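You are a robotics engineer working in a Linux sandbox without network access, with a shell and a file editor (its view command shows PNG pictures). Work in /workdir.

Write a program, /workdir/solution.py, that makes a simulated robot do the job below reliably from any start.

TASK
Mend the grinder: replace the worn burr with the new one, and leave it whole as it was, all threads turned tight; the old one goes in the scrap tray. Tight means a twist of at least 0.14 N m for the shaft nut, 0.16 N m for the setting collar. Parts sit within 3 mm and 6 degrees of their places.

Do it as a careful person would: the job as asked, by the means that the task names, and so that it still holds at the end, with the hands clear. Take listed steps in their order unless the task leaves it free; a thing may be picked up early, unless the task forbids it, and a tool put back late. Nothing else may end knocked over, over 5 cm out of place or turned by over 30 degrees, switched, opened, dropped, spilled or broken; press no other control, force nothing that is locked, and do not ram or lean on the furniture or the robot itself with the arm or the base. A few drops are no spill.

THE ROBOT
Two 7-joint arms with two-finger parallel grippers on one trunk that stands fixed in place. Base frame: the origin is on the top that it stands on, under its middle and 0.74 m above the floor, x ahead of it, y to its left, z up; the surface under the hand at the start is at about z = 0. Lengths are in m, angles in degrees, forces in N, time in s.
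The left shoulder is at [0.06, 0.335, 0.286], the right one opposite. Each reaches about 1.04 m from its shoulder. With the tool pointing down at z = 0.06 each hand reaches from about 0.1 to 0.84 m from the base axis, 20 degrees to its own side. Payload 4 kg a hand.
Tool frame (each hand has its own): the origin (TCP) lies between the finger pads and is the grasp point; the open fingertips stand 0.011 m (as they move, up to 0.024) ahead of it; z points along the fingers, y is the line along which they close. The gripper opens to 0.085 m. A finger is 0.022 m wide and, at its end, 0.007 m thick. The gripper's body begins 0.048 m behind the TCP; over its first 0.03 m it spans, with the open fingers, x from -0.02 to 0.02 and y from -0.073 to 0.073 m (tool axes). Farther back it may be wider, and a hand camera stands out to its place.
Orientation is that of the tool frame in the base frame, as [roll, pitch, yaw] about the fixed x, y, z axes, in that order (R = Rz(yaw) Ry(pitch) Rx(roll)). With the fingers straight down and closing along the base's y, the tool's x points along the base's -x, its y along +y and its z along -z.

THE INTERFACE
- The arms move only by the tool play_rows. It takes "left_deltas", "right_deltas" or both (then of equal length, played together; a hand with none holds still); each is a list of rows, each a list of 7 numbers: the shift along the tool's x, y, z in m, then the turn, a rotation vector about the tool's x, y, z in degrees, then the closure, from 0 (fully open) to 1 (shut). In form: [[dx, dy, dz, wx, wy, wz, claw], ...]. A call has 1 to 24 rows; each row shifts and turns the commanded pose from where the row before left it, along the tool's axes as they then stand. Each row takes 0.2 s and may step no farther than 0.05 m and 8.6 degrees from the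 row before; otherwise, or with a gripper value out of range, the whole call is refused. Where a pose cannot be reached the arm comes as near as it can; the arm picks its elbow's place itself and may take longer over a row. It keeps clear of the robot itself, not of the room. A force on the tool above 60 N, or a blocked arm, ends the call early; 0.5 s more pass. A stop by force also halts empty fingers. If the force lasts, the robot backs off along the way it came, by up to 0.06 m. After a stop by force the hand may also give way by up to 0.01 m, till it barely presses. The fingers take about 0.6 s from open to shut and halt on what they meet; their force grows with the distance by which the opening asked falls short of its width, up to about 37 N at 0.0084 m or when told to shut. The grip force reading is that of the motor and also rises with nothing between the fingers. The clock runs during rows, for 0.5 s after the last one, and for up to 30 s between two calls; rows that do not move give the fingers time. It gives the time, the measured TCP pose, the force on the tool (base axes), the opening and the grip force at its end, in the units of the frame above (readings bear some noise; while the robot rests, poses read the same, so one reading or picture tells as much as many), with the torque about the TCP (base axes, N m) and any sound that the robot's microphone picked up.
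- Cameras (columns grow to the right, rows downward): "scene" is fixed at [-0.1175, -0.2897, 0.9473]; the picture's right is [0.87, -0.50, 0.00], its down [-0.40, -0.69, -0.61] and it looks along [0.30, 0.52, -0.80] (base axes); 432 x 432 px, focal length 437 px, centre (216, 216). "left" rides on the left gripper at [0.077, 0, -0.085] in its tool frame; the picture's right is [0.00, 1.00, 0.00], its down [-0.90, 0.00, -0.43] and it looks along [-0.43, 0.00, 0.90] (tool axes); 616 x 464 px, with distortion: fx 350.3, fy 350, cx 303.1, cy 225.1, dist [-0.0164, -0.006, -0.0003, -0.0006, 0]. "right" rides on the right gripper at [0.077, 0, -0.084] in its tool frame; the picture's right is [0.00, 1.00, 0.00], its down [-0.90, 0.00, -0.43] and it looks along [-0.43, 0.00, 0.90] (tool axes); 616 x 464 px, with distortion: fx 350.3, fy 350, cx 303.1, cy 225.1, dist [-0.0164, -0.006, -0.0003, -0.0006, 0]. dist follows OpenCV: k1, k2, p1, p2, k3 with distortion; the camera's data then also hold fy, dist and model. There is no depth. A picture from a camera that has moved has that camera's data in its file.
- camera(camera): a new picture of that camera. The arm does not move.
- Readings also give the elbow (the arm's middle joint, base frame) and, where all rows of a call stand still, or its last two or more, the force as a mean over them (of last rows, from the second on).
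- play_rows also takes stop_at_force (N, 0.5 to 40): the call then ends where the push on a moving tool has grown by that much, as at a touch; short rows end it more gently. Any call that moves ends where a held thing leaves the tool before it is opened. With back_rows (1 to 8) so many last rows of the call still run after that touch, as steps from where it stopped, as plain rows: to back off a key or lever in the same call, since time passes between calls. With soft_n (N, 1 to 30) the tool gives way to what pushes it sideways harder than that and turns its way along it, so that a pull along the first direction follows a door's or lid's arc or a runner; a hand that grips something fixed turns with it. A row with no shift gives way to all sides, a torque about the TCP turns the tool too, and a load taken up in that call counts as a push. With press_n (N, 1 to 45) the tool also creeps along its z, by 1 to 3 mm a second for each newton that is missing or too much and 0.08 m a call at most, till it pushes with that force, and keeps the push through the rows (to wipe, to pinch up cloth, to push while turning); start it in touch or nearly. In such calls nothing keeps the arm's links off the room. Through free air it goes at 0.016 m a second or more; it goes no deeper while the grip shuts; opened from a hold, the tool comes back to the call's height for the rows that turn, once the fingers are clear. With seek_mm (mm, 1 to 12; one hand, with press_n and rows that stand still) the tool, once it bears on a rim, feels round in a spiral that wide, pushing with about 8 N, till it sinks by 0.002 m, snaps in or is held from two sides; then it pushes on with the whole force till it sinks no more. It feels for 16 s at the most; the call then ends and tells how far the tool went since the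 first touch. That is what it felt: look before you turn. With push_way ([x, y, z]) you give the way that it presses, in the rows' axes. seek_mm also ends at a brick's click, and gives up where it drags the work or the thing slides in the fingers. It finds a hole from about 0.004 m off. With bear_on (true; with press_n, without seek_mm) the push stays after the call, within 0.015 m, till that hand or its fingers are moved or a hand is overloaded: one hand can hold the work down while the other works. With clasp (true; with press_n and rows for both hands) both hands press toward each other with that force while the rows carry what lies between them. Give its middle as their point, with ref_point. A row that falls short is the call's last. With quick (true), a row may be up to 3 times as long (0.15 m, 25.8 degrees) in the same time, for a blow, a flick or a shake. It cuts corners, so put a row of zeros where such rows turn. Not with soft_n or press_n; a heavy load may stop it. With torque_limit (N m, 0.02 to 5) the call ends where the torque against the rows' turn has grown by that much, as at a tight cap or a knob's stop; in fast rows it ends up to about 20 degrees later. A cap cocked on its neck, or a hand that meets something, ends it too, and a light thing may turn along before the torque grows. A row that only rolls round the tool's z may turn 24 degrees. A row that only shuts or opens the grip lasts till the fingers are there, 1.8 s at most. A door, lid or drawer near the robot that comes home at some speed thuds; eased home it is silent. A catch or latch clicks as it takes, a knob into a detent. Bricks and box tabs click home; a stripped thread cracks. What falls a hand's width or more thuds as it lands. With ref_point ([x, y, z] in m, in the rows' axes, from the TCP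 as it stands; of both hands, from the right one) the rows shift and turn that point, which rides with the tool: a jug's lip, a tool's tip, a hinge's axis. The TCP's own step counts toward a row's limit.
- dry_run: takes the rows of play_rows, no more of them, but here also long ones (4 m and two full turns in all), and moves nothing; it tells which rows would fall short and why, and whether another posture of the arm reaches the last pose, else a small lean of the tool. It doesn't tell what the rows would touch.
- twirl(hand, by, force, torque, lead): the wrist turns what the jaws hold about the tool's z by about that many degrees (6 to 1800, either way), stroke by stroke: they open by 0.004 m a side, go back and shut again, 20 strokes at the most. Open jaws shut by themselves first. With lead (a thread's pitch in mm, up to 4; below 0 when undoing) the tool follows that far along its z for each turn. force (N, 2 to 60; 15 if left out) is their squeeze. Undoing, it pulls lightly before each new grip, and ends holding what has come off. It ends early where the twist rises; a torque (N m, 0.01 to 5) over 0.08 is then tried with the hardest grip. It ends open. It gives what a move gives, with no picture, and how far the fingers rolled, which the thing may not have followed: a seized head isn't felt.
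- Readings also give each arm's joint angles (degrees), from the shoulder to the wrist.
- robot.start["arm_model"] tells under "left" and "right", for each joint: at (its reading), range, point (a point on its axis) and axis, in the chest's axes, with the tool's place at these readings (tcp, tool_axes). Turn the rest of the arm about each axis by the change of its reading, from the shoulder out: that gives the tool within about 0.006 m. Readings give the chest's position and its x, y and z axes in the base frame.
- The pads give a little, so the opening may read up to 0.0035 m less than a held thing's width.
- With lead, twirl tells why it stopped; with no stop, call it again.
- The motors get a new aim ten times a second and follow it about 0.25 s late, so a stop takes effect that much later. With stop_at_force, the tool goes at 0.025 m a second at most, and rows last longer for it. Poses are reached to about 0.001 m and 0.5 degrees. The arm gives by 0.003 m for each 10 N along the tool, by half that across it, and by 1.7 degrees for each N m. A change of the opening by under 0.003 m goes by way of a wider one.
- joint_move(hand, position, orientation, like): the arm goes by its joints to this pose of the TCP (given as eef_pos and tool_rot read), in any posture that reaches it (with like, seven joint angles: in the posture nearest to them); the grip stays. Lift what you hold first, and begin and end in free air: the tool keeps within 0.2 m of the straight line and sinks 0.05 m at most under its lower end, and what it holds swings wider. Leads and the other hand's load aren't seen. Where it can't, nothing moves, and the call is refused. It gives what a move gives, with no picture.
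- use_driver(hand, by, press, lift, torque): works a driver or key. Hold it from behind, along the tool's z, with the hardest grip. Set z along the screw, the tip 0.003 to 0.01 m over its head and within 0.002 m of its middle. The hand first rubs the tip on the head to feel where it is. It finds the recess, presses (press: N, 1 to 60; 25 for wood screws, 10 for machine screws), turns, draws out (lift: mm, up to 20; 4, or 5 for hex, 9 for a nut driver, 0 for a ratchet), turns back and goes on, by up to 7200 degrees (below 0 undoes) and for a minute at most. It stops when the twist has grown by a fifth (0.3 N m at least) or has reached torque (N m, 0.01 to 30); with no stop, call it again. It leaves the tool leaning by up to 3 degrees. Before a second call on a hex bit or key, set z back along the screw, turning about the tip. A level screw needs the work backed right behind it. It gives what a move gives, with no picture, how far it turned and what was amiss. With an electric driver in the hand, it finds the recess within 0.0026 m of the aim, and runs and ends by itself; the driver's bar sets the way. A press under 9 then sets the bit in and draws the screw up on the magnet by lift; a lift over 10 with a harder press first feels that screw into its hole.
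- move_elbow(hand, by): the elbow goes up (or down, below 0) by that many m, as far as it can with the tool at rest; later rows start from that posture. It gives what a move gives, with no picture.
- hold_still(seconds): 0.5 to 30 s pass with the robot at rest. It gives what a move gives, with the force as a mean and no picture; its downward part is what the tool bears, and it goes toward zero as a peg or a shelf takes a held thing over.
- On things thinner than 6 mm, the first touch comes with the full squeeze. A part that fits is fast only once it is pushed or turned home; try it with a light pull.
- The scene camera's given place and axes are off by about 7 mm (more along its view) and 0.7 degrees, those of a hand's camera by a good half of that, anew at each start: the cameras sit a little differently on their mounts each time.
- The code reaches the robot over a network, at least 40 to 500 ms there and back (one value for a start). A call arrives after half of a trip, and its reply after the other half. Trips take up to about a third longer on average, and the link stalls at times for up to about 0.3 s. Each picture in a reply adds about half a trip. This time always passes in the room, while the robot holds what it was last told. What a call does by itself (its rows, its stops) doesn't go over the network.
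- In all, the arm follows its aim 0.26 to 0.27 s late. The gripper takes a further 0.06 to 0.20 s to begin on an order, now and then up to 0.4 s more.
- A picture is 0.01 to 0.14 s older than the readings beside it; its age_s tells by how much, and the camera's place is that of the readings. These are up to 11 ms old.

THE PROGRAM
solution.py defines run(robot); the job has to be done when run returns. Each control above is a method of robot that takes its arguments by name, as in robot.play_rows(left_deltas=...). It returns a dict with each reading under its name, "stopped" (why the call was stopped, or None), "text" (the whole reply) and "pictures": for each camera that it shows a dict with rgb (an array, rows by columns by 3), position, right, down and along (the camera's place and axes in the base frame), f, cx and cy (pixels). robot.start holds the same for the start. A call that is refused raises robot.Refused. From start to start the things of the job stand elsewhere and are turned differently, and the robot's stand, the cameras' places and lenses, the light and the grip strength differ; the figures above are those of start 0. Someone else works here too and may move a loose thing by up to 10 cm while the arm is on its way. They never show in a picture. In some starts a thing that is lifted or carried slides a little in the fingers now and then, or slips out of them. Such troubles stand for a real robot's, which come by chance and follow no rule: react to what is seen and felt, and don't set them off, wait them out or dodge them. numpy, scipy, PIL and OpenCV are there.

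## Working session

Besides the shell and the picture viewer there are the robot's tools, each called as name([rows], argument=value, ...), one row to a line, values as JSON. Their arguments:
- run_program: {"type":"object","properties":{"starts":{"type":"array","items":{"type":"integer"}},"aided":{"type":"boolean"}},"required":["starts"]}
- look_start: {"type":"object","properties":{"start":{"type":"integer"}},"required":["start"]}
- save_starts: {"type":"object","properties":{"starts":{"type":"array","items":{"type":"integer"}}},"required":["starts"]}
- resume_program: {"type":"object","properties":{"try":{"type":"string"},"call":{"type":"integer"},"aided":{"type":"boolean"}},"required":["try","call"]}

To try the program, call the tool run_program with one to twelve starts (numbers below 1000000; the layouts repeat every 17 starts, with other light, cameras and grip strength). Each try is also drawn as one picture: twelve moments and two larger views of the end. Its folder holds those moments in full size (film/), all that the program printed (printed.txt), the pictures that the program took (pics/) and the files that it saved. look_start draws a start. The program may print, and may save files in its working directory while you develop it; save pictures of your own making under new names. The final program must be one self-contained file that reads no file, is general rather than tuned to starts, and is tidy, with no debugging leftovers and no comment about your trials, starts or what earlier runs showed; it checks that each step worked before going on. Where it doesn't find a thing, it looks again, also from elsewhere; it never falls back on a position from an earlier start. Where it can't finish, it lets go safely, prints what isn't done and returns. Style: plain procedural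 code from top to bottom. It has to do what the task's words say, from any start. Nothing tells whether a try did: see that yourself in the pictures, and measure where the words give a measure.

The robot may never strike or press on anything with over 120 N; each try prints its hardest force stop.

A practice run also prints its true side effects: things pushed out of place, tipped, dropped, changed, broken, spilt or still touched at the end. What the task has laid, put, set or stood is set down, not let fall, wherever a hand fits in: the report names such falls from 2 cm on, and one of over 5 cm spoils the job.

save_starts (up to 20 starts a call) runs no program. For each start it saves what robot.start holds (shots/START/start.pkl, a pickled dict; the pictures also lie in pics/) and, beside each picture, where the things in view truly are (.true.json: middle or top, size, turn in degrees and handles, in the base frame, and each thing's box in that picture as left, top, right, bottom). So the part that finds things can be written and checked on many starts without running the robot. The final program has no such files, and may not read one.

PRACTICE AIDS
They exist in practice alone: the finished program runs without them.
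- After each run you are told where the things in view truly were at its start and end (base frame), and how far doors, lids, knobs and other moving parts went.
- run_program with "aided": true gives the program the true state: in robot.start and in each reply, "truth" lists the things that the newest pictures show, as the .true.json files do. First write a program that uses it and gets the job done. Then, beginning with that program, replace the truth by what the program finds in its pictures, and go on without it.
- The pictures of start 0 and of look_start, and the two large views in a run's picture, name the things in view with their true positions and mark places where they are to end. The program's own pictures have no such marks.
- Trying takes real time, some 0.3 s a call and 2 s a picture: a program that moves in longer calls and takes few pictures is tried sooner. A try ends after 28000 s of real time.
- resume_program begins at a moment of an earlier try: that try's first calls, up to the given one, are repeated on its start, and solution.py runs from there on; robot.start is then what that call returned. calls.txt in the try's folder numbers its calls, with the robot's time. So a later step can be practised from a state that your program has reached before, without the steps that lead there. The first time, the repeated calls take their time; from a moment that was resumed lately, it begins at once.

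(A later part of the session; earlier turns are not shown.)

```bash
cd /workdir && cat mk.sh && wc -l src/*.py && cat src/a_head.py src/b_motion.py
```

```text
# usage: sh mk.sh [extra files...]   (no args: clean build)
cd /workdir; cat src/a_head.py src/b_motion.py src/c_plan.py src/d1_see.py src/d2_find.py src/e_job.py "$@" > solution.py && python3 -c "import ast;ast.parse(open('solution.py').read())"; wc -l solution.py; date
   76 src/a_head.py
  153 src/b_motion.py
  171 src/c_plan.py
  140 src/d1_see.py
  282 src/d2_find.py
  425 src/e_job.py
 1247 total
"""Replace the worn burr of the grinder with the new one."""
from contextlib import suppress
from types import SimpleNamespace

import cv2
import numpy as np
from scipy.ndimage import maximum_filter1d
from scipy.optimize import least_squares
from scipy.spatial import cKDTree
from scipy.spatial.transform import Rotation

# ---------------------------------------------------------------- the things (m, degrees, N, N m)
# width: where a part is gripped; tip: the fingers' lowest corner over its foot; seat: its foot's height in the
# grinder; entry: how far over the seat its foot first meets the grinder; profile: radius and height of its rims,
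# from the lower bore round the outside to the upper bore; rests: the tilts at which it can lie on the table;
# plain: the score from which a picture plainly shows it (the burr's bright cone mirrors the mat).
THROAT = SimpleNamespace(
    name="bean throat", width=0.054, radius=0.027, height=0.030, tip=0.015, seat=0.122, entry=0.024,
    hue="grey", plain=0.31, rests=(0, 60, 90, 180), pitch=0, turns=0,
    profile=[(0.0149, 0), (0.0175, 0), (0.018, 0.008), (0.0242, 0.008), (0.0269, 0.016), (0.0269, 0.0303),
             (0.0242, 0.0303), (0.0146, 0.011)])
COLLAR = SimpleNamespace(
    name="setting collar", width=0.059, radius=0.030, height=0.036, tip=0.009, seat=0.094, entry=0.024,
    hue="red", plain=0.33, rests=(0, 90, 180), pitch=0.002, turns=3.0,
    profile=[(0.0266, 0), (0.0295, 0.001), (0.0296, 0.026), (0.0242, 0.0363), (0.0188, 0.036)])
RING = SimpleNamespace(
    name="grinding ring", width=0.044, radius=0.022, height=0.028, tip=0.012, seat=0.092, entry=0.030,
    hue="grey", plain=0.31, rests=(0, 90), pitch=0, turns=0,
    profile=[(0.0167, 0), (0.0218, 0.0005), (0.0216, 0.028), (0.0167, 0.0283)])
NUT = SimpleNamespace(
    name="shaft nut", width=0.020, radius=0.010, height=0.012, tip=0.0017, seat=0.130, entry=0.010,
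    hue="yellow", plain=0.33, rests=(0, 90), pitch=0.001, turns=4.9,
    profile=[(0.0037, 0), (0.0098, 0.001), (0.0098, 0.0118), (0.0037, 0.012)])
WORM = SimpleNamespace(
    name="feed worm", width=0.022, radius=0.011, height=0.012, tip=0.0017, seat=0.118, entry=0.027,
    hue="grey", plain=0.30, rests=(0, 90), pitch=0, turns=0,
    profile=[(0.0044, 0), (0.0105, 0), (0.0103, 0.012), (0.0044, 0.012)])
NEW_BURR = SimpleNamespace(
    name="new burr", width=0.018, radius=0.016, height=0.026, tip=0.0174, seat=0.092, entry=0.053,
    hue="grey", plain=0.23, rests=(0, 107, 180), pitch=0, turns=0,
    profile=[(0.005, 0), (0.0157, 0.0005), (0.0091, 0.0165), (0.0092, 0.026), (0.0041, 0.026)])
WORN_BURR = SimpleNamespace(**{**vars(NEW_BURR), "name": "worn burr", "hue": "rust"})
GRINDER = SimpleNamespace(height=0.152, hue="yellow", profile=[(0.0268, 0.152), (0.0098, 0.142), (0.0035, 0.142)])
CLEAR = 0.160           # a carried part's foot is over the whole grinder at this height
TIGHT, SNUG = 0.32, 0.15    # the twist that the threads are turned to, and one that even a weak grip bears

TRAY_SIZE = np.array([0.130, 0.100, 0.028])
TRAY_FLOOR = 0.004
LEAFLET_SIZE = np.array([0.193, 0.420, 0.265])
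LEAFLET_RUN = 0.15      # how far its board leans back

LEAN = 10.0             # the hand leans towards its camera, so that it can work beside the other arm's foot
LEANS = (-60.0, 30.0)   # how far it can lean when it stands a part on the mat
CAMERA = np.array([0.077, 0, -0.084])   # its place in the tool's axes
GAP = 0.020             # the fingers open this much wider than a part
HOVER = 0.045           # the hand looks at a part from this far over its grip
LOOKOUTS = np.array([[0.27, -0.20, 0.40, 90, 0], [0.26, -0.18, 0.40, 0, 0], [0.24, 0.10, 0.40, 0, 0],
                     [0.22, 0.02, 0.40, -80, 0], [0.26, -0.18, 0.40, -90, 0], [0.10, 0.08, 0.36, -60, 0],
                     [0.14, 0.17, 0.36, 0, 0], [0.12, -0.10, 0.36, -30, 0]])
HOME = np.array([0.24, -0.05, 0.40, -40, 0])    # a pose in free air, and the arm's plain posture there
HOME_JOINTS = [58, 10, 0, 80, 0, 90, -55]
UP = np.array([0.0, 0.0, 1.0])
CELL = 0.0025           # the chart: points of the table's top, this far apart
CHART = np.moveaxis(np.mgrid[-0.2:0.65:CELL, -0.55:0.65:CELL, 0:1], 0, -1)[:, :, 0]

robot = None
hand = SimpleNamespace()    # the right hand: reading, pose, commanded place and axes, closure, what it holds
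room = SimpleNamespace()    # where things are


class Stuck(Exception):
    """A step that can't be done."""


class Lost(Exception):
    """The part has left the fingers."""


# ---------------------------------------------------------------- moving the right hand
# A pose is [x, y, z, yaw, lean]; the yaw is not wrapped, as it stands for the wrist's winding.
# A part's lie is [x, y, z, heading, tilt] of its foot's middle and its axis.

def turn_of(lie):
    return Rotation.from_euler("yz", np.asarray(lie)[..., [4, 3]], degrees=True).as_matrix()


def axes_of(pose):
    return turn_of(pose) * [1, -1, -1]


def resting(thing, place, heading=0.0, tilt=0.0):
    """The lie of a part that rests at this tilt on the floor, with its middle over that place of it."""
    turn = turn_of([0, 0, 0, heading, tilt])
    lowest = min(z * turn[2, 2] - r * abs(turn[2, 0]) for r, z in thing.profile)
    return np.array([*(place[:2] - turn[:2, 2] * thing.height / 2), place[2] - lowest, heading, tilt])


def middle_of(thing, lie):
    return lie[:3] + turn_of(lie)[:, 2] * thing.height / 2


def measured(side="right"):
    turn = Rotation.from_euler("xyz", hand.reading[side + "_tool_rot"], degrees=True)
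    return np.array(hand.reading[side + "_eef_pos"]), turn.as_matrix()


def raised(pose, by):
    return pose + np.array([0, 0, by, 0, 0])


def backed(pose, by):
    """The pose drawn back along the fingers."""
    return pose - np.array([*axes_of(pose)[:, 2] * by, 0, 0])


def closure(opening):
    return float(np.clip(1 - opening / 0.085, 0, 1))


def tip_ahead(opening):
    """How far the fingertips stand ahead of the TCP: they swing on links as they close."""
    return np.sqrt(0.057 ** 2 - (opening / 2 - 0.0055) ** 2) - 0.0324


def take_measured_pose():
    hand.place, hand.axes = measured()
    _, lean, yaw = Rotation.from_matrix(hand.axes).as_euler("xyz", degrees=True)
    hand.pose = np.array([*hand.place, hand.pose[3] + (yaw - hand.pose[3] + 180) % 360 - 180, lean])


def rows_through(poses, claws):
    rows, place, axes = [], hand.place, hand.axes
    for pose, claw in zip(poses, claws):
        turn = Rotation.from_matrix(axes.T @ axes_of(pose)).as_rotvec(degrees=True)
        rows.append([*(axes.T @ (pose[:3] - place)).tolist(), *turn.tolist(), claw])
        place, axes = pose[:3], axes_of(pose)
    return rows


def play(poses, claws=None, **options):
    """Go through the poses, one a row; returns why the hand was stopped, or None."""
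    claws = claws or [hand.claw] * len(poses)
    for first in range(0, len(poses), 24):
        rows = rows_through(poses[first:first + 24], claws[first:])
        hand.reading = robot.play_rows(right_deltas=rows, **options)
        hand.pose, hand.claw = poses[first + len(rows) - 1], rows[-1][6]
        place, axes = measured()
        if hand.reading["stopped"] or "press_n" in options or np.linalg.norm(place - hand.pose[:3]) > 0.012:
            take_measured_pose()
            return hand.reading["stopped"] or "fell short"
        # The commanded pose creeps from call to call: draw its estimate towards the reading, less the arm's give.
        give = axes @ (axes.T @ hand.reading["right_contact_force"] * [0.00015, 0.00015, 0.0003])
        off = Rotation.from_matrix(axes @ axes_of(hand.pose).T).as_rotvec(degrees=True)
        off -= 1.7 * np.array(hand.reading["right_torque"])
        hand.place = hand.pose[:3] + 0.4 * (place - give - hand.pose[:3])
        hand.axes = Rotation.from_rotvec(0.4 * off, degrees=True).as_matrix() @ axes_of(hand.pose)
    return None


def between(start, ends, step, turn):
    poses = []
    for end in ends:
        change = end - start
        count = int(np.ceil(max(np.linalg.norm(change[:3]) / step, np.linalg.norm(change[3:]) / turn, 0.5)))
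        poses += [start + change * (i + 1) / count for i in range(count)]
        start = end
    return poses


def move(*ends, **options):
    return play(between(hand.pose, ends, 0.025 if hand.part else 0.036, 7.0), **options)


def settle(pose):
    """Go to the pose and correct until the hand is well within a millimetre of it."""
    for _ in range(4):
        stopped = move(pose)
        if stopped or np.linalg.norm(measured()[0] - pose[:3]) < 0.0007:
            return stopped
    return None


def set_opening(opening):
    play([hand.pose], [closure(opening)])


def reachable(ends):
    poses = between(hand.pose, ends, 0.5, 45.0)
    return "fall short" not in robot.dry_run(right_deltas=rows_through(poses, [hand.claw] * len(poses)))["text"]


def dip(thing, lean):
    """How far the fingertips reach under the TCP when they hold the part at this lean."""
    return tip_ahead(thing.width) * np.cos(np.radians(lean)) + 0.011 * abs(np.sin(np.radians(lean)))


def usual_hold(thing, lean=LEAN):
    """How a part sits in the fingers: its foot's middle in the tool's axes, and the lean that keeps it upright."""
    pad, axes = np.array([0, 0, tip_ahead(thing.width) - 0.005]), axes_of([0, 0, 0, 0, lean])
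    return pad - axes.T @ UP * (thing.tip + dip(thing, lean) + (axes @ pad)[2]), lean


def pose_for(hold, lie):
    """The pose at which a part that is held in this way has that lie."""
    angles = [lie[3], lie[4] + hold[1]]
    return np.array([*(lie[:3] - axes_of([0, 0, 0, *angles]) @ hold[0]), *angles])


def stow_left_arm():
    """Swing the left arm out to its own side, where it leaves the grinder free."""
    model = robot.start["arm_model"]["left"]
    angles = [-85.0, 15.0, 0.0, 70.0, 0.0, 95.0, -95.0]
    turn, shift = np.eye(3), np.array(robot.start["chest position"])
    for axis, point, now, angle in zip(model["axis"], model["point"], model["at"], angles):
        joint = Rotation.from_rotvec(np.array(axis) / np.linalg.norm(axis) * (angle - now), degrees=True).as_matrix()
        shift, turn = shift + turn @ (point - joint @ point), turn @ joint
    goal, goal_axes = shift + turn @ model["tcp"], turn @ np.array(model["tool_axes"]).T
    place, axes = measured("left")
    rows = []
    for end in ([min(place[0], 0.33), place[1], 0.45], [0.33, max(place[1], 0.6), 0.45], goal):
        count = int(np.linalg.norm(end - place) / 0.04) + 1
        rows += [[*(axes.T @ (end - place) / count).tolist(), 0, 0, 0, 0]] * count
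        place = np.array(end)
    for first in range(0, len(rows), 24):
        hand.reading = robot.play_rows(left_deltas=rows[first:first + 24])
    orientation = Rotation.from_matrix(goal_axes).as_euler("xyz", degrees=True).tolist()
    hand.reading = robot.joint_move(hand="left", position=goal.tolist(), orientation=orientation, like=angles)
    if np.linalg.norm(measured("left")[0] - goal) > 0.05:
        raise Stuck("the left arm did not get out of the way")
```

```bash
cd /workdir && cat src/e_job.py
```

```text
# ---------------------------------------------------------------- gripping and carrying

def holds(thing):
    return abs(hand.reading["right_grip_width"] - thing.width) < 0.003


def narrowest(thing):
    """The least opening that the fingers read on the part, whichever way round they have it."""
    return min(thing.width, thing.height) - 0.003


def check_hold():
    if hand.part and hand.reading["right_grip_width"] < narrowest(hand.part):
        hand.part, room.last = None, floor_under(hand.pose)
        raise Lost()


def go(*ends):
    """Move through free air; where the arm falls short of the way, try another."""
    for _ in range(3):
        stopped = move(*ends)
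        check_hold()
        ends = stopped == "fell short" and route_to(ends[-1])
        if not ends:
            break
    if stopped:
        raise Stuck(f"the hand was stopped on its way ({stopped})")


def feel_down(pose, force):
    """Go down to the pose or till a touch; returns how far over the pose the hand ends."""
    move(pose, stop_at_force=force)
    check_hold()
    return measured()[0][2] - pose[2]


def note_hold(thing, lie):
    """The fingers have the part, which lies so, and have drawn it to their middle."""
    place, axes = measured()
    up = axes.T @ turn_of(lie)[:, 2]
    hand.part, hand.hold = thing, (axes.T @ (lie[:3] - place) * [1, 0, 1], np.degrees(np.arctan2(-up[0], -up[2])))


def release(opening):
    hand.part = None
    set_opening(opening)


def grips(thing, lie):
    """The poses at which the fingers can shut on a loose part, each after its cost and before the lie it then has.

    For a part that has fallen over, the best are those from which the hand can lean far enough to stand it up."""
    place, tree = floor_under(middle_of(thing, lie)), obstacles(thing.name)
    for yaw in lie[3] % 15 + np.arange(-195, 181, 15):
        cosine = np.cos(np.radians(yaw - lie[3]))
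        tilt = lie[4] * (-1 if cosine < 0 else 1)
        for tilt in {tilt, -tilt} if thing in (NUT, WORM) else [tilt]:
            taken = resting(thing, place, yaw, tilt)
            for lean in (LEAN, 20, 30, 0, -15, -30, -45, -60):
                hold = usual_hold(thing, (lean - tilt + 180) % 360 - 180)
                pose = np.array([*pose_for(hold, taken)[:4], lean])
                pose[2] = max(pose[2], place[2] + 0.0016 + dip(thing, lean))
                cost = abs(hold[1] - np.clip(hold[1], *LEANS)) / 200 + abs(lean - LEAN) / 600 + 0.1 * (hold[1] != LEAN)
                cost += abs(yaw - room.middle) / 1500 + (tilt % 180 > 0) * (1 - abs(cosine)) ** 0.5 / 2
                if clearance(pose[None], 2 * thing.radius - 0.004, tree)[0] > 0:
                    yield rate_pose(pose, 2 * thing.radius + GAP, tree) + cost, pose, taken


def pick_up(thing):
    """Go to a loose part, look at it if it stands, and grip it; returns whether the hand has it."""
    lie, opening = room.loose[thing.name][1], 2 * thing.radius + GAP
    room.last = floor_under(middle_of(thing, lie))
    set_opening(opening)
    choice, way = first_route(grips(thing, lie), 40)
    if way is not None:
        go(*way)
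        if lie[4] == 0 and not confirm(thing):
            return False
        shift = np.array([*(room.loose[thing.name][1] - lie)[:2], 0, 0, 0])
        if np.linalg.norm(shift) > 0.008:
            return False
        pose = choice[1] + shift
        go(backed(pose, HOVER - 0.01))
        if feel_down(pose, 4) < 0.003 and not settle(pose):
            set_opening(0)
        width = hand.reading["right_grip_width"]
        if holds(thing) or (lie[4] != 0 and narrowest(thing) < width < opening - GAP + 0.003):
            note_hold(thing, choice[2] + shift)
        else:
            release(opening)
        go(backed(pose, HOVER))
    del room.loose[thing.name]
    room.doubts = [] if hand.part else [*room.doubts, room.last]
    return hand.part is not None


def fetch(thing):
    """Take up a loose part by its sides; one that has fallen over is first stood up again."""
    for _ in range(12):
        if thing.name not in room.loose:
            search(thing)
        upright = room.loose[thing.name][1][4] == 0
        if pick_up(thing):
            if upright:
                return
            park(thing)
            room.loose.pop(thing.name, None)
    raise Stuck(f"the {thing.name} could not be picked up")


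def set_down(place, pose, allowance):
    """Lower the held part, at about that pose, till it rests on the floor there; let go and look where it is.

    Returns False, still holding it, if it meets something higher up than the allowance."""
    thing = hand.part
    look_at_hold()
    lie = resting(thing, place, pose[3], pose[4] - hand.hold[1])
    pose = pose_for(hand.hold, lie)
    go(raised(pose, 0.04))
    if feel_down(raised(pose, -0.008), 3) > 0.008 + allowance:
        go(raised(hand.pose, HOVER))
        return False
    release(2 * thing.radius + GAP)
    go(backed(hand.pose, HOVER))
    room.loose[thing.name], room.last = (thing, resting(thing, place)), place
    confirm(thing)
    return True


def standing_pose(place, yaw):
    """The pose that has the held part at that place, as nearly upright as the hand can lean."""
    return pose_for(hand.hold, resting(hand.part, place, yaw, np.clip(hand.hold[1], *LEANS) - hand.hold[1]))


def park(thing):
    """Stand the held part on a free spot of the mat."""
    tree, choices = obstacles(), []
    places = CHART[::10, ::10][room.free[::10, ::10] > thing.radius + 0.02]
    for place in places[(places[:, 0] > 0.08) & (places[:, 1] < room.grinder[1])]:
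        space = tree.query(place + 0.01 * UP)[0] - thing.radius
        cost = np.linalg.norm(place[:2] - room.grinder) / 3 + 2 * max(0.07 - space, 0)
        for turn in (0, -30, 30, -60, 60, -90, 90, -120):
            pose = standing_pose(place, room.middle + turn)
            if space > 0.025 and within_reach(raised(pose, 0.25)[None]):
                choices.append((rate_pose(pose, 2 * thing.radius + GAP, tree) + cost + abs(turn) / 500, pose, place))
    for allowance in (0.009, 0.009, HOVER):
        choice, way = first_route(choices)
        if way is None:
            break
        go(*way)
        if set_down(choice[2], choice[1], allowance):
            return
        choices = [other for other in choices if np.linalg.norm(other[2] - choice[2]) > 0.09]
    raise Stuck(f"no room to stand the {thing.name}")


def scrap(thing):
    """Stand the held part in the scrap tray, looking for the tray just before."""
    for attempt in range(6):
        tree, choices = obstacles(), []
        for shift in grid([0, -0.02, 0.02], [0, -0.01, 0.01], [TRAY_FLOOR]):
            place = flat_turn(room.tray[2]) @ shift + [*room.tray[:2], 0]
            for yaw in np.arange(-150, 91, 15):
                pose = standing_pose(place, yaw)
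                cost = 3 * np.linalg.norm(shift[:2]) + abs(yaw - room.middle) / 1500
                choices.append((rate_pose(pose, 2 * thing.radius + GAP, tree) + cost, pose, place))
        choice, way = first_route(choices)
        if way is None:
            raise Stuck("the hand can't get into the scrap tray")
        go(*way)
        before = room.tray
        find_tray()
        if np.linalg.norm(room.tray[:2] - before[:2]) < 0.01 and np.allclose(hand.pose, way[-1]):
            if set_down(choice[2], choice[1], 0.009 + 0.002 * attempt):
                return
    raise Stuck(f"the {thing.name} could not be stood in the scrap tray")


# ---------------------------------------------------------------- working at the grinder

def on_shaft(thing, yaw, rise):
    return np.array([*room.grinder, thing.seat + rise, yaw, 0])


def work_pose(thing, yaw, rise=0.0, hold=None):
    return pose_for(hold or usual_hold(thing), on_shaft(thing, yaw, rise))


def work_opening(thing):
    return thing.width + (GAP if thing.width > 0.03 else GAP / 2)


def choose_strokes():
    """Find the yaws between which the hand can turn round the grinder's shaft."""
    tree, good = obstacles("grinder"), []
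    for yaw in np.arange(-135, 31, 15):
        poses = [work_pose(thing, yaw) for thing in (NUT, COLLAR)]
        if rate_pose(poses[1], 0.085, tree) < 0.1 and reachable([raised(poses[0], 0.08), *poses]):
            good.append(yaw)
    spans = np.split(np.array(good), np.flatnonzero(np.diff(good) > 15) + 1)
    span = max(spans, key=len)
    if len(span) < 3:
        raise Stuck("the hand can't turn at the grinder")
    room.middle = (span[0] + span[-1]) / 2
    half = min((span[-1] - span[0]) / 2 - 3, 54)
    room.low, room.high = room.middle - half, room.middle + half


def reach_round(thing, yaw, rise=0.0):
    """Bring the open fingers round a part in the grinder."""
    set_opening(work_opening(thing))
    pose = work_pose(thing, yaw, rise)
    travel(raised(pose, 0.163 - thing.seat - thing.tip))
    if feel_down(pose, 6) > 0.003 or settle(pose):
        raise Stuck(f"the fingers don't get round the {thing.name}")


def lift_out(thing, rise=0.0):
    """Lift a gripped part that lies loose in the grinder."""
    note_hold(thing, on_shaft(thing, 0, rise))
    clear = raised(hand.pose, CLEAR - thing.seat - rise)
    for _ in range(3):
        stopped = move(clear, stop_at_force=8)
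        check_hold()
        if not stopped:
            return
    release(work_opening(thing))
    raise Stuck(f"the {thing.name} does not come off")


def arc(thing, end, rise, step=8.0):
    """The poses that turn the hand round the shaft to that yaw, ending at that rise."""
    start = hand.pose[3]
    first = hand.pose[2] - work_pose(thing, start)[2]
    shares = np.linspace(0, 1, int(abs(end - start) / step) + 2)[1:]
    return [work_pose(thing, start + (end - start) * k, first + (rise - first) * k) for k in shares]


def regrip(thing, yaw, rise):
    """Open, turn round the shaft to that yaw and shut on the part again."""
    poses = [hand.pose, *arc(thing, yaw, rise)]
    poses += poses[-1:] * 2
    stopped = play(poses, [closure(thing.width + GAP / 2)] * (len(poses) - 1) + [1.0])
    if stopped or not holds(thing):
        raise Stuck(f"the fingers don't find the {thing.name}")


def note_axis():
    """Fingers shut on the fixed collar lie evenly about the shaft: each such grip tells where that is."""
    place, axes = measured()
    room.felt.append([*axes[:2, 1], axes[:2, 1] @ place[:2]])
    felt = np.array(room.felt)
    if len(felt) > 1:
        axis = np.linalg.lstsq(felt[:, :2], felt[:, 2], rcond=None)[0]
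        room.shift, room.grinder = room.shift + [*(axis - room.grinder), 0], axis


def unscrew(thing, rise):
    """Turn a part off its thread, stroke by stroke; the fingers end shut on it. Returns how far it has risen."""
    reach_round(thing, room.low, rise)
    turned = 360 * min(rise / thing.pitch, thing.turns)
    while turned < 2 * 360 * thing.turns:
        regrip(thing, room.low, rise)
        if thing is COLLAR and len(room.felt) < 8:
            note_axis()
        turned += room.high - room.low
        rise = thing.pitch * min(turned / 360, thing.turns)
        if play(arc(thing, room.high, rise)):
            raise Stuck(f"the {thing.name} does not turn")
        if thing is COLLAR and len(room.felt) < 8:
            note_axis()
        if turned > 360 * (thing.turns - 0.2):
            before = measured()[0][2]
            if not move(raised(hand.pose, 0.006), stop_at_force=4) and measured()[0][2] > before + 0.004:
                return rise + measured()[0][2] - before
            move(work_pose(thing, room.high, rise))
    raise Stuck(f"the {thing.name} does not come off its thread")


def take_off(thing, rise=0.0):
    if thing.pitch:
        rise = unscrew(thing, rise)
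    else:
        reach_round(thing, room.middle, rise)
        set_opening(0)
        if not holds(thing):
            raise Stuck(f"the fingers don't find the {thing.name}")
    lift_out(thing, rise)


def lower_in(thing):
    """Lower the held part onto its seat or its thread's first turn, feeling for it where it catches."""
    rise = thing.pitch * thing.turns
    pose = work_pose(thing, room.middle, rise, hand.hold)
    settle(raised(pose, thing.entry))
    check_hold()
    for _ in range(4):
        if feel_down(raised(hand.pose, pose[2] - 0.004 - hand.pose[2]), 4) < 0.006:
            release(work_opening(thing))
            return True
        play([hand.pose] * 4, press_n=6, seek_mm=4, push_way=(-hand.axes[2]).tolist())
    go(raised(hand.pose, pose[2] + CLEAR - thing.seat - rise - hand.pose[2]))
    return False


def put_by(thing):
    """Stand the held part on the mat, or the worn burr in the scrap tray, and see where it has come to rest."""
    (scrap if thing is WORN_BURR else park)(thing)
    if thing.name not in room.loose:
        search(thing)


def fit(thing):
    """Put the held part in; if it sits badly in the fingers or won't go, stand it down and grip it afresh."""
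    for _ in range(5):
        if abs(hand.hold[1] - LEAN) < 6:
            travel(work_pose(thing, room.middle, CLEAR + 0.02 - thing.seat, hand.hold))
            look_at_hold()
            if abs(hand.hold[1] - LEAN) < 6 and lower_in(thing):
                return
        put_by(thing)
        fetch(thing)
    raise Stuck(f"the {thing.name} does not go into its place")


def screw_on(thing):
    """Turn a part down its thread till it is tight; returns whether it went all the way.

    Near the thread's end the strokes stop at the tight and at the snug twist in turn: fingers that slip short of
    the first still meet the second, and add a little with every stroke."""
    move(work_pose(thing, room.middle, thing.pitch * thing.turns))
    turned, twist, stops = 0.0, TIGHT, []
    while stops.count(TIGHT) < 3 and stops.count(SNUG) < 7 and turned < 360 * (thing.turns + 4):
        rise = thing.pitch * max(thing.turns - turned / 360, 0)
        near = len(stops) > 0 or turned + room.high - room.low > 360 * (thing.turns - 0.3)
        twist = SNUG if near and twist == TIGHT else TIGHT
        sweep = min(room.high - room.low, 69 if near else 180)
        regrip(thing, room.low + sweep, rise)
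        limit = float(np.clip(twist - hand.reading["right_torque"][2], 0.1, 0.4))
        sink = thing.pitch * sweep / 360 + (0.001 if turned < 360 else 0)
        if play(arc(thing, room.low, max(rise - sink, 0), 3.0 if near else 8.0), torque_limit=limit):
            stops.append(twist)
        turned += room.low + sweep - hand.pose[3]
    set_opening(thing.width + GAP / 2)
    return 360 * (thing.turns - 1) < turned < 360 * (thing.turns + 4)


def take_again(thing):
    """Take up a part that was lost or sits badly: from the grinder if it is seen there, else from the floor."""
    print(f"the {thing.name} is not where it should be; taking it up again")
    room.loose.pop(thing.name, None)
    set_opening(work_opening(thing))
    rise = rise_on_shaft(thing)
    if rise is None:
        fetch(thing)
    else:
        take_off(thing, rise)


def take_apart(thing):
    put_by(thing)
    return thing is not WORN_BURR or in_tray(middle_of(*room.loose[thing.name]))


def put_together(thing):
    fit(thing)
    room.last = floor_under(hand.pose)
    return (not thing.pitch or screw_on(thing)) and rise_on_shaft(thing) == 0


def do_step(thing, take, finish):
    """Take a part and finish with it; where that goes wrong, take it up from wherever it is then."""
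    room.doubts, setbacks = [], 0
    for attempt in range(8):
        try:
            if not hand.part:
                (take_again if attempt else take)(thing)
            if finish(thing):
                return
        except Lost:
            continue
        except Stuck:
            setbacks += 1
            if setbacks == 3:
                raise
    raise Stuck(f"the {thing.name} does not stay where it is put")


def let_go_safely():
    """Stand what the hand holds on the mat, or else lower it where it is; open the hand and draw back."""
    try:
        if hand.part:
            park(hand.part)
    except (Stuck, Lost, robot.Refused):
        if hand.part:
            move(raised(hand.pose, 0.005 - hand.pose[2]), stop_at_force=3)
    release(min(hand.reading["right_grip_width"] + GAP / 2, 0.085))
    move(raised(hand.pose, max(0.25 - hand.pose[2], 0)))


def run(the_robot):
    global robot
    robot = the_robot
    hand.reading, hand.part, hand.claw, hand.pose = robot.start, None, 0.0, np.array([0, 0, 0, 180.0, 0])
    take_measured_pose()
    room.grinder, room.leaflet, room.tray, room.wall = None, None, None, np.inf
    room.loose, room.doubts, room.felt, room.mount, room.shift = {}, [], [], np.zeros(6), np.zeros(3)
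    steps = [(thing, take_off, take_apart) for thing in (THROAT, COLLAR, RING, NUT, WORM, WORN_BURR)]
    steps += [(thing, fetch, put_together) for thing in (NEW_BURR, WORM, NUT, RING, COLLAR, THROAT)]
    try:
        stow_left_arm()
        survey()
        calibrate()
        while steps:
            do_step(*steps[0])
            steps.pop(0)
        go(raised(hand.pose, 0.08))
        print("the grinder is mended")
    except (Stuck, robot.Refused) as why:
        let_go_safely()
        print(f"stopped: {why}")
        print("not done: " + ", ".join(("put on the " if take is fetch else "take off the ") + thing.name
                                       for thing, take, _ in steps))
```

```bash
cd /workdir && cat src/c_plan.py src/d1_see.py
```

```text
# ---------------------------------------------------------------- keeping clear of the room

def flat_turn(yaw):
    return Rotation.from_euler("z", yaw, degrees=True).as_matrix()


def grid(*spans):
    return np.stack(np.meshgrid(*spans, indexing="ij"), -1).reshape(-1, len(spans))


def post_points(centre, radius, top):
    polar = grid(np.linspace(0, 2 * np.pi, int(radius * 1200), endpoint=False), np.arange(top, 0, -0.006))
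    wall = np.stack([np.cos(polar[:, 0]) * radius, np.sin(polar[:, 0]) * radius, polar[:, 1]], 1)
    lid = wall[wall[:, 2] == top]
    return np.vstack([wall] + [lid * [k, k, 1] for k in (0, 0.25, 0.5, 0.75)]) + [centre[0], centre[1], 0]


def mast_points():
    """The robot's own mast between the arms: its foot, its bracket and its pole, which leans back."""
    pole = post_points((0, 0), 0.02, 0.75)
    pole[:, 0] -= 0.26 * (pole[:, 2] - 0.1)
    bracket = grid(np.linspace(-0.125, 0.076, 34), np.linspace(-0.028, 0.028, 10), [0.08, 0.09, 0.1])
    return np.vstack([post_points((0, 0), 0.05, 0.06), bracket, pole[pole[:, 2] > 0.1]])


def tray_points(tray):
    box = grid(np.linspace(-0.5, 0.5, 27), np.linspace(-0.5, 0.5, 21), [0.5, 1.0])
    return (box[np.abs(box[:, :2]).max(1) == 0.5] * TRAY_SIZE) @ flat_turn(tray[2]).T + [tray[0], tray[1], 0]


def leaflet_points(leaflet):
    """Its board and its foot plate; leaflet is x, y of the middle of its front edge, and its yaw."""
    unit = grid(np.linspace(0, 1, 36), np.linspace(-0.5, 0.5, 50))[:, [0, 1, 0]]
    shape = np.vstack([unit * [LEAFLET_RUN, *LEAFLET_SIZE[1:]], unit * [*LEAFLET_SIZE[:2], 0] + 0.004 * UP])
    return shape @ flat_turn(leaflet[2]).T + [leaflet[0], leaflet[1], 0]


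def obstacles(without=None):
    """Points on all that stands about, but for the given part, or the grinder."""
    points = [mast_points(), post_points((0.06, 0.33), 0.047, 0.33), post_points((0.06, -0.33), 0.047, 0.33)]
    if room.grinder is not None and without != "grinder":
        points += [post_points(room.grinder, 0.055, 0.092), post_points(room.grinder, 0.030, 0.152)]
    if room.leaflet is not None:
        points.append(leaflet_points(room.leaflet))
    if room.tray is not None:
        points.append(tray_points(room.tray))
    points += [lie[:3] + post_points((0, 0), thing.radius, thing.height) @ turn_of(lie).T
               for name, (thing, lie) in room.loose.items() if name != without]
    return cKDTree(np.vstack(points))


def hand_balls(opening):
    """The hand, its camera and what it holds as balls [x, y, z, radius] in the tool's axes."""
    tip, side = tip_ahead(opening), opening / 2
    half = [[0.006, side + 0.004, tip - 0.005, 0.006], [-0.006, side + 0.004, tip - 0.005, 0.006],
            [0, side + 0.006, tip - 0.02, 0.012], [0, side + 0.010, tip - 0.04, 0.014],
            [0, side + 0.014, tip - 0.06, 0.017], [0, 0.042 + side / 4, -0.062, 0.021],
            [0, 0.02, -0.066, 0.022], [0, 0.04, -0.09, 0.022], [0.055, 0.025, -0.17, 0.025]]
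    balls = half + [[x, -y, z, r] for x, y, z, r in half]
    balls += [[0, 0, -0.118, 0.040], [0, 0, -0.16, 0.047], [0, 0, -0.22, 0.047], [0, 0, -0.28, 0.047],
              [0.083, 0, -0.097, 0.033], [0.05, 0, -0.125, 0.025]]
    if hand.part:
        middle = hand.hold[0] + axes_of([0, 0, 0, 0, hand.hold[1]]).T @ UP * hand.part.height / 2
        balls.append([*middle, hand.part.radius * 1.15])
    return np.array(balls)


def clearance(poses, opening, tree):
    """For each pose, the distance between the hand and the things, the wall or the table."""
    balls = hand_balls(opening)
    centres = balls[:, :3] @ axes_of(poses).transpose(0, 2, 1) + poses[:, None, :3]
    table = np.where(balls[:, 2] < -0.05, centres[..., 2], np.inf)
    distance = np.min([tree.query(centres, distance_upper_bound=0.08)[0], room.wall - centres[..., 0], table], 0)
    return (distance - balls[:, 3]).min(-1)


def within_reach(poses):
    """A quick test that the wrist is before the shoulder, neither too near nor too far, and not wound to its end."""
    wrists = poses[:, :3] - 0.31 * axes_of(poses)[:, :, 2] - [0.06, -0.335, 0.286]
    spans, headings = np.linalg.norm(wrists, axis=1), np.degrees(np.arctan2(wrists[:, 1], wrists[:, 0]))
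    ahead = (np.abs(headings - 20) < 105) & (np.hypot(wrists[:, 0], wrists[:, 1]) > 0.1)
    return np.all(ahead & (spans > 0.25) & (spans < 0.715) & (np.abs(poses[:, 3] - headings) < 200))


def in_sight(pose, place, tree):
    """Whether nothing stands between the hand's camera at this pose and a part at that place."""
    line = np.linspace(pose[:3] + axes_of(pose) @ CAMERA, place + 0.02 * UP, 30)
    return tree.query(line[:-4])[0].min() > 0.01


def way_over(corners, tree, shadow):
    """The way through the corners that keeps as low as is clear, after its cost.

    A part is carried close over the table and round the other things rather than over them."""
    way = np.array([hand.pose, *between(hand.pose, corners, 0.02, 10.0)])
    levels = np.arange(0.045 + np.linalg.norm(hand.hold[0]) if hand.part else 0.11, 0.46, 0.02)
    poses = np.repeat(way[:, None], len(levels), 1)
    poses[..., 2] = levels[::-1]
    gaps = clearance(poses.reshape(-1, 5), hand.reading["right_grip_width"], tree).reshape(len(way), -1)
    gaps = np.minimum.accumulate(gaps, 1).clip(max=0.015)
    heights = maximum_filter1d(levels[(gaps[:, ::-1] > gaps[:, :1] - 0.001).argmax(1)], 3)
    way[:, 2] = heights if hand.part else np.maximum(heights, way[:, 2])
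    if gaps[:, 0].min() < min(gaps[0, 0], 0.004) - 0.001 or not within_reach(way):
        return np.inf, None
    way = np.array([hand.pose, *way, corners[-1]])
    tolls = 1 + 50 * np.pad(0.015 - gaps[:, 0], (1, 0))
    if hand.part:
        tolls += 20 * way[1:, 2] + 150 * np.maximum(hand.part.radius + 0.04 - shadow.query(way[1:, :2])[0], 0)
    return np.linalg.norm(np.diff(way[:, :3], axis=0), axis=1) @ tolls, way[1:]


def unwind():
    """Wide turns of the hand wind the arm up about its shoulder; go high over the table and undo that."""
    move(raised(hand.pose, HOME[2] - hand.pose[2]))
    move(np.array([*HOME[:3], hand.pose[3], 0]))
    with suppress(robot.Refused):
        hand.reading = robot.joint_move(hand="right", position=HOME[:3].tolist(), orientation=[180, 0, float(HOME[3])],
                                        like=HOME_JOINTS)
        hand.pose = HOME
        take_measured_pose()
    check_hold()


def route_to(goal, then=()):
    """The best way to the goal, straight or round a corner, such that the poses after it can follow; or None.

    An arm that is wound up is first unwound."""
    if np.linalg.norm((goal - hand.pose)[:2]) < 0.005 and abs(goal[3] - hand.pose[3]) < 5:
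        return [goal]
    if abs(hand.reading["right_joint angles"][2]) > 60:
        unwind()
    start, tree = hand.pose, obstacles()
    shadow = cKDTree(np.unique(tree.data[:, :2].round(2), axis=0))
    ways = [way_over([goal], tree, shadow)]
    for corner in grid(np.arange(0.09, 0.45, 0.06), np.arange(-0.27, 0.14, 0.08)):
        before, after = np.linalg.norm(corner - start[:2]), np.linalg.norm(corner - goal[:2])
        if before + after < min(ways[0][0], np.linalg.norm((goal - start)[:2]) + 0.3):
            between_ends = start + (goal - start) * before / (before + after)
            ways.append(way_over([np.array([*corner, *between_ends[2:]]), goal], tree, shadow))
    for cost, way in sorted(ways, key=lambda way: way[0])[:4]:
        if cost < np.inf and reachable([*way[:-2:len(way) // 14 + 2], *way[-2:], *then]):
            return list(way)
    return None


def travel(goal):
    way = route_to(goal)
    if way is None:
        raise Stuck("no clear way for the hand")
    go(*way)


def rate_pose(pose, opening, tree):
    """The cost of working at this pose, come at from above and then along the fingers; infinite where it can't be."""
    hover = backed(pose, HOVER)
    poses = np.array([pose, backed(pose, HOVER / 2), *(raised(hover, by) for by in (0, 0.025, 0.055, 0.095))])
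    if not within_reach(poses[:3]):
        return np.inf
    gap = clearance(poses, opening, tree).min()
    return np.inf if gap < 0.002 else 10 * max(0.02 - gap, 0)


def first_route(choices, most=24):
    """Of (cost, pose, ...) choices, the cheapest that the hand can get to: the choice and the way to over it."""
    for choice in sorted((c for c in choices if c[0] < np.inf), key=lambda c: c[0])[:most]:
        way = route_to(backed(choice[1], HOVER), then=[choice[1]])
        if way:
            return choice, way
    return None, None


# ---------------------------------------------------------------- pictures of the right hand's camera

def view_of(picture):
    """A picture with its camera, its colours as [red over green, blue over green, brightness] and its edges."""
    view = SimpleNamespace(
        position=np.array(picture["position"]), axes=np.array([picture[way] for way in ("right", "down", "along")]).T,
        focal=np.array([picture["f"], picture["fy"]]), centre=np.array([picture["cx"], picture["cy"]]),
        dist=picture["dist"])
    light = np.log(cv2.GaussianBlur(picture["rgb"].astype(np.float32), (0, 0), 0.8) + 8)
    view.colour = np.dstack([light[..., 0] - light[..., 1], light[..., 2] - light[..., 1], light.max(2)])
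    dx, dy = (cv2.Scharr(light, -1, *way) / 32 for way in ((1, 0), (0, 1)))
    strength = (dx * dx + dy * dy).sum(2)
    crest = strength / (cv2.dilate(strength, np.ones((3, 3), np.uint8)) + 1e-9)
    doubled = np.dstack([(dx * dx - dy * dy).sum(2), (2 * dx * dy).sum(2)])
    view.edges = cv2.GaussianBlur(doubled * (crest / (strength + 0.03 ** 2))[..., None], (0, 0), 0.6)
    view.blurred = 2 * cv2.GaussianBlur(view.edges, (0, 0), 1.8)
    return view


def look():
    return view_of(robot.camera(camera="right")["pictures"]["right"])


def camera_of(view, mount=None):
    """The camera's place and axes, corrected by how it really sits on the hand."""
    mount = room.mount if mount is None else mount
    position = view.position + room.shift + view.axes @ mount[:3]
    return position, view.axes @ Rotation.from_rotvec(mount[3:]).as_matrix()


def project(view, points, mount=None):
    position, axes = camera_of(view, mount)
    local = (points - position) @ axes
    flat = local[..., :2] / np.maximum(local[..., 2:], 0.005)
    square = np.minimum((flat ** 2).sum(-1, keepdims=True), 2)
    k1, k2, p1, p2, k3 = view.dist
    scale = 1 + square * (k1 + square * (k2 + square * k3)) + 2 * flat @ [[p2], [p1]]
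    return view.centre + view.focal * (flat * scale + square * [p2, p1])


def sample(image, pixels):
    """The image's values at the pixels; zero outside it."""
    spots = pixels.reshape(-1, 2).astype(np.float32)
    padded = np.resize(spots, (len(spots) // 1024 + 1, 1024, 2))
    values = cv2.remap(image, padded, None, cv2.INTER_LINEAR).reshape(-1, *image.shape[2:])
    return values[:len(spots)].reshape(pixels.shape[:-1] + image.shape[2:])


def faces_of(thing):
    """The faces of a part's profile: the first corner, the run to the next and the outward normal, each as r, z."""
    corners = np.array(thing.profile)
    runs = np.diff(corners, axis=0)
    return list(zip(corners, runs, runs[:, ::-1] * [1, -1] / np.linalg.norm(runs, axis=1, keepdims=True)))


def round_axis(radius, height, angle):
    return np.stack(np.broadcast_arrays(radius * np.cos(angle), radius * np.sin(angle), height), -1)


def outline(thing, eyes):
    """The rims and flanks of a part as curves, and how well their points are seen, for eyes in its own axes."""
    out, up = np.hypot(eyes[:, :1], eyes[:, 1:2]), eyes[:, 2:]
    angles, shares = np.arange(32) * np.pi / 16, np.linspace(0.1, 0.9, 8)
    facing = [(outward * (out * np.cos(angles) - r) + upward * (up - z)) / np.hypot(out, up)
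              for (r, z), _, (outward, upward) in faces_of(thing)]
    curves = [(r, z, angles, np.clip(3 * np.max(facing[max(k - 1, 0):k + 1], 0), 0, 1))
              for k, (r, z) in enumerate(thing.profile)]
    for (r, z), (widening, rise), _ in faces_of(thing):
        if rise > 0.005:
            cosine = np.clip((r + widening * (up - z) / rise) / (out + 1e-9), -1, 1)
            curves += [(r + widening * shares, z + rise * shares, side * np.arccos(cosine),
                        out / np.hypot(out, up) * (np.abs(cosine) < 1)) for side in (-1, 1)]
    brim, level = max(thing.profile)
    for r, z, angle, seen in curves:
        share = (level - z) / (up - z)
        passing = np.hypot(r * np.cos(angle) * (1 - share) + out * share, r * np.sin(angle) * (1 - share))
        hidden = (share > 0) & (passing < 0.95 * brim) & (np.max(z) != thing.profile[-1][1] or up < 0)
        yield round_axis(r, z, angle + np.arctan2(eyes[:, 1:2], eyes[:, :1])), seen * ~hidden


def outline_score(view, thing, lies, blurred=False):
    """How well the picture's edges bear out the part in each of these lies, from 0 to 1."""
    turns, total, count = turn_of(lies), 0, 0
    for curve, seen in outline(thing, ((camera_of(view)[0] - lies[:, None, :3]) @ turns)[:, 0]):
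        pixels = project(view, lies[:, None, :3] + curve @ turns.transpose(0, 2, 1))
        x, y = np.moveaxis(np.gradient(pixels, axis=1), -1, 0)
        edges = sample(view.blurred if blurred else view.edges, pixels)
        agreement = ((y * y - x * x) * edges[..., 0] - 2 * x * y * edges[..., 1]) / (x * x + y * y + 1e-9)
        total, count = total + (agreement * seen).sum(1), count + seen.sum(1)
    return total / np.maximum(count, 1)


def hue_score(view, thing, lies):
    """The share of the part's upturned faces, in each of these lies, on which its own colour is seen."""
    turns, total, count = turn_of(lies), 0, 0
    colour, angles = has_hue(view, thing.hue), np.arange(16) * np.pi / 8
    for corner, run, normal in faces_of(thing):
        upturned = turns[:, 2] @ round_axis(*normal, angles).T > 0.65
        for share in (0.3, 0.7) if upturned.any() else ():
            points = lies[:, None, :3] + round_axis(*corner + share * run, angles) @ turns.transpose(0, 2, 1)
            total, count = total + (sample(colour, project(view, points)) * upturned).sum(1), count + upturned.sum(1)
    return total / np.maximum(count, 1)


def lie_score(view, thing, lies, blurred=False):
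    return outline_score(view, thing, lies, blurred) * np.minimum(0.3 + hue_score(view, thing, lies), 1)


def best_lie(views, thing, guess, spread, penalty=np.zeros(5)):
    """The lie within that spread of the guess that the views bear out best, and its score.

    It tries lies at random, then ever closer about the best ones. The penalty is per unit of change."""
    random, spread = np.random.default_rng(0), np.array(spread)
    fine = np.minimum(spread, [0.002, 0.002, 0.002, 10, 6])
    changes, count = np.zeros((1, 5)), int(np.clip(8 * np.prod(spread[fine > 0] / fine[fine > 0]), 400, 20000))
    for stage, reach in enumerate([spread, fine, fine / 2, fine / 4, fine / 10]):
        changes = np.resize(changes, (count, 5)) + random.uniform(-1, 1, (count, 5)) * reach
        lies = guess + changes.clip(-spread, spread)
        lies[:, :3] = guess[:3] + (lies[:, :3] - guess[:3]) @ flat_turn(guess[3]).T
        lies[:, :3] += (turn_of(guess)[:, 2] - turn_of(lies)[:, :, 2]) * thing.height / 2
        scores = np.mean([lie_score(view, thing, lies, stage == 0) for view in views], 0)
        order = np.argsort(np.abs(changes) @ penalty - scores)
        changes, count = changes[order[:30 // (stage + 1)]], 900 // (stage + 1)
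    return lies[order[0]], scores[order[0]]


def fit_mount():
    """From the sightings of the shaft's end, work out how the camera sits and where the shaft is.

    Returns the worst misfit in pixels."""
    def misfit(unknown):
        top = np.array([*unknown[6:], NUT.seat + NUT.height])
        errors = [(project(view, top, unknown[:6]) - pixel) / 0.5 for view, pixel, _ in room.sightings]
        return np.concatenate([*errors, unknown[:3] / 0.004, unknown[3:6] / np.radians(0.3)])

    best = least_squares(misfit, np.array([*room.mount, *room.grinder]), loss="soft_l1", x_scale=0.001)
    room.mount, room.grinder = best.x[:6], best.x[6:]
    return np.abs(best.fun[:-6]).max() * 0.5
```

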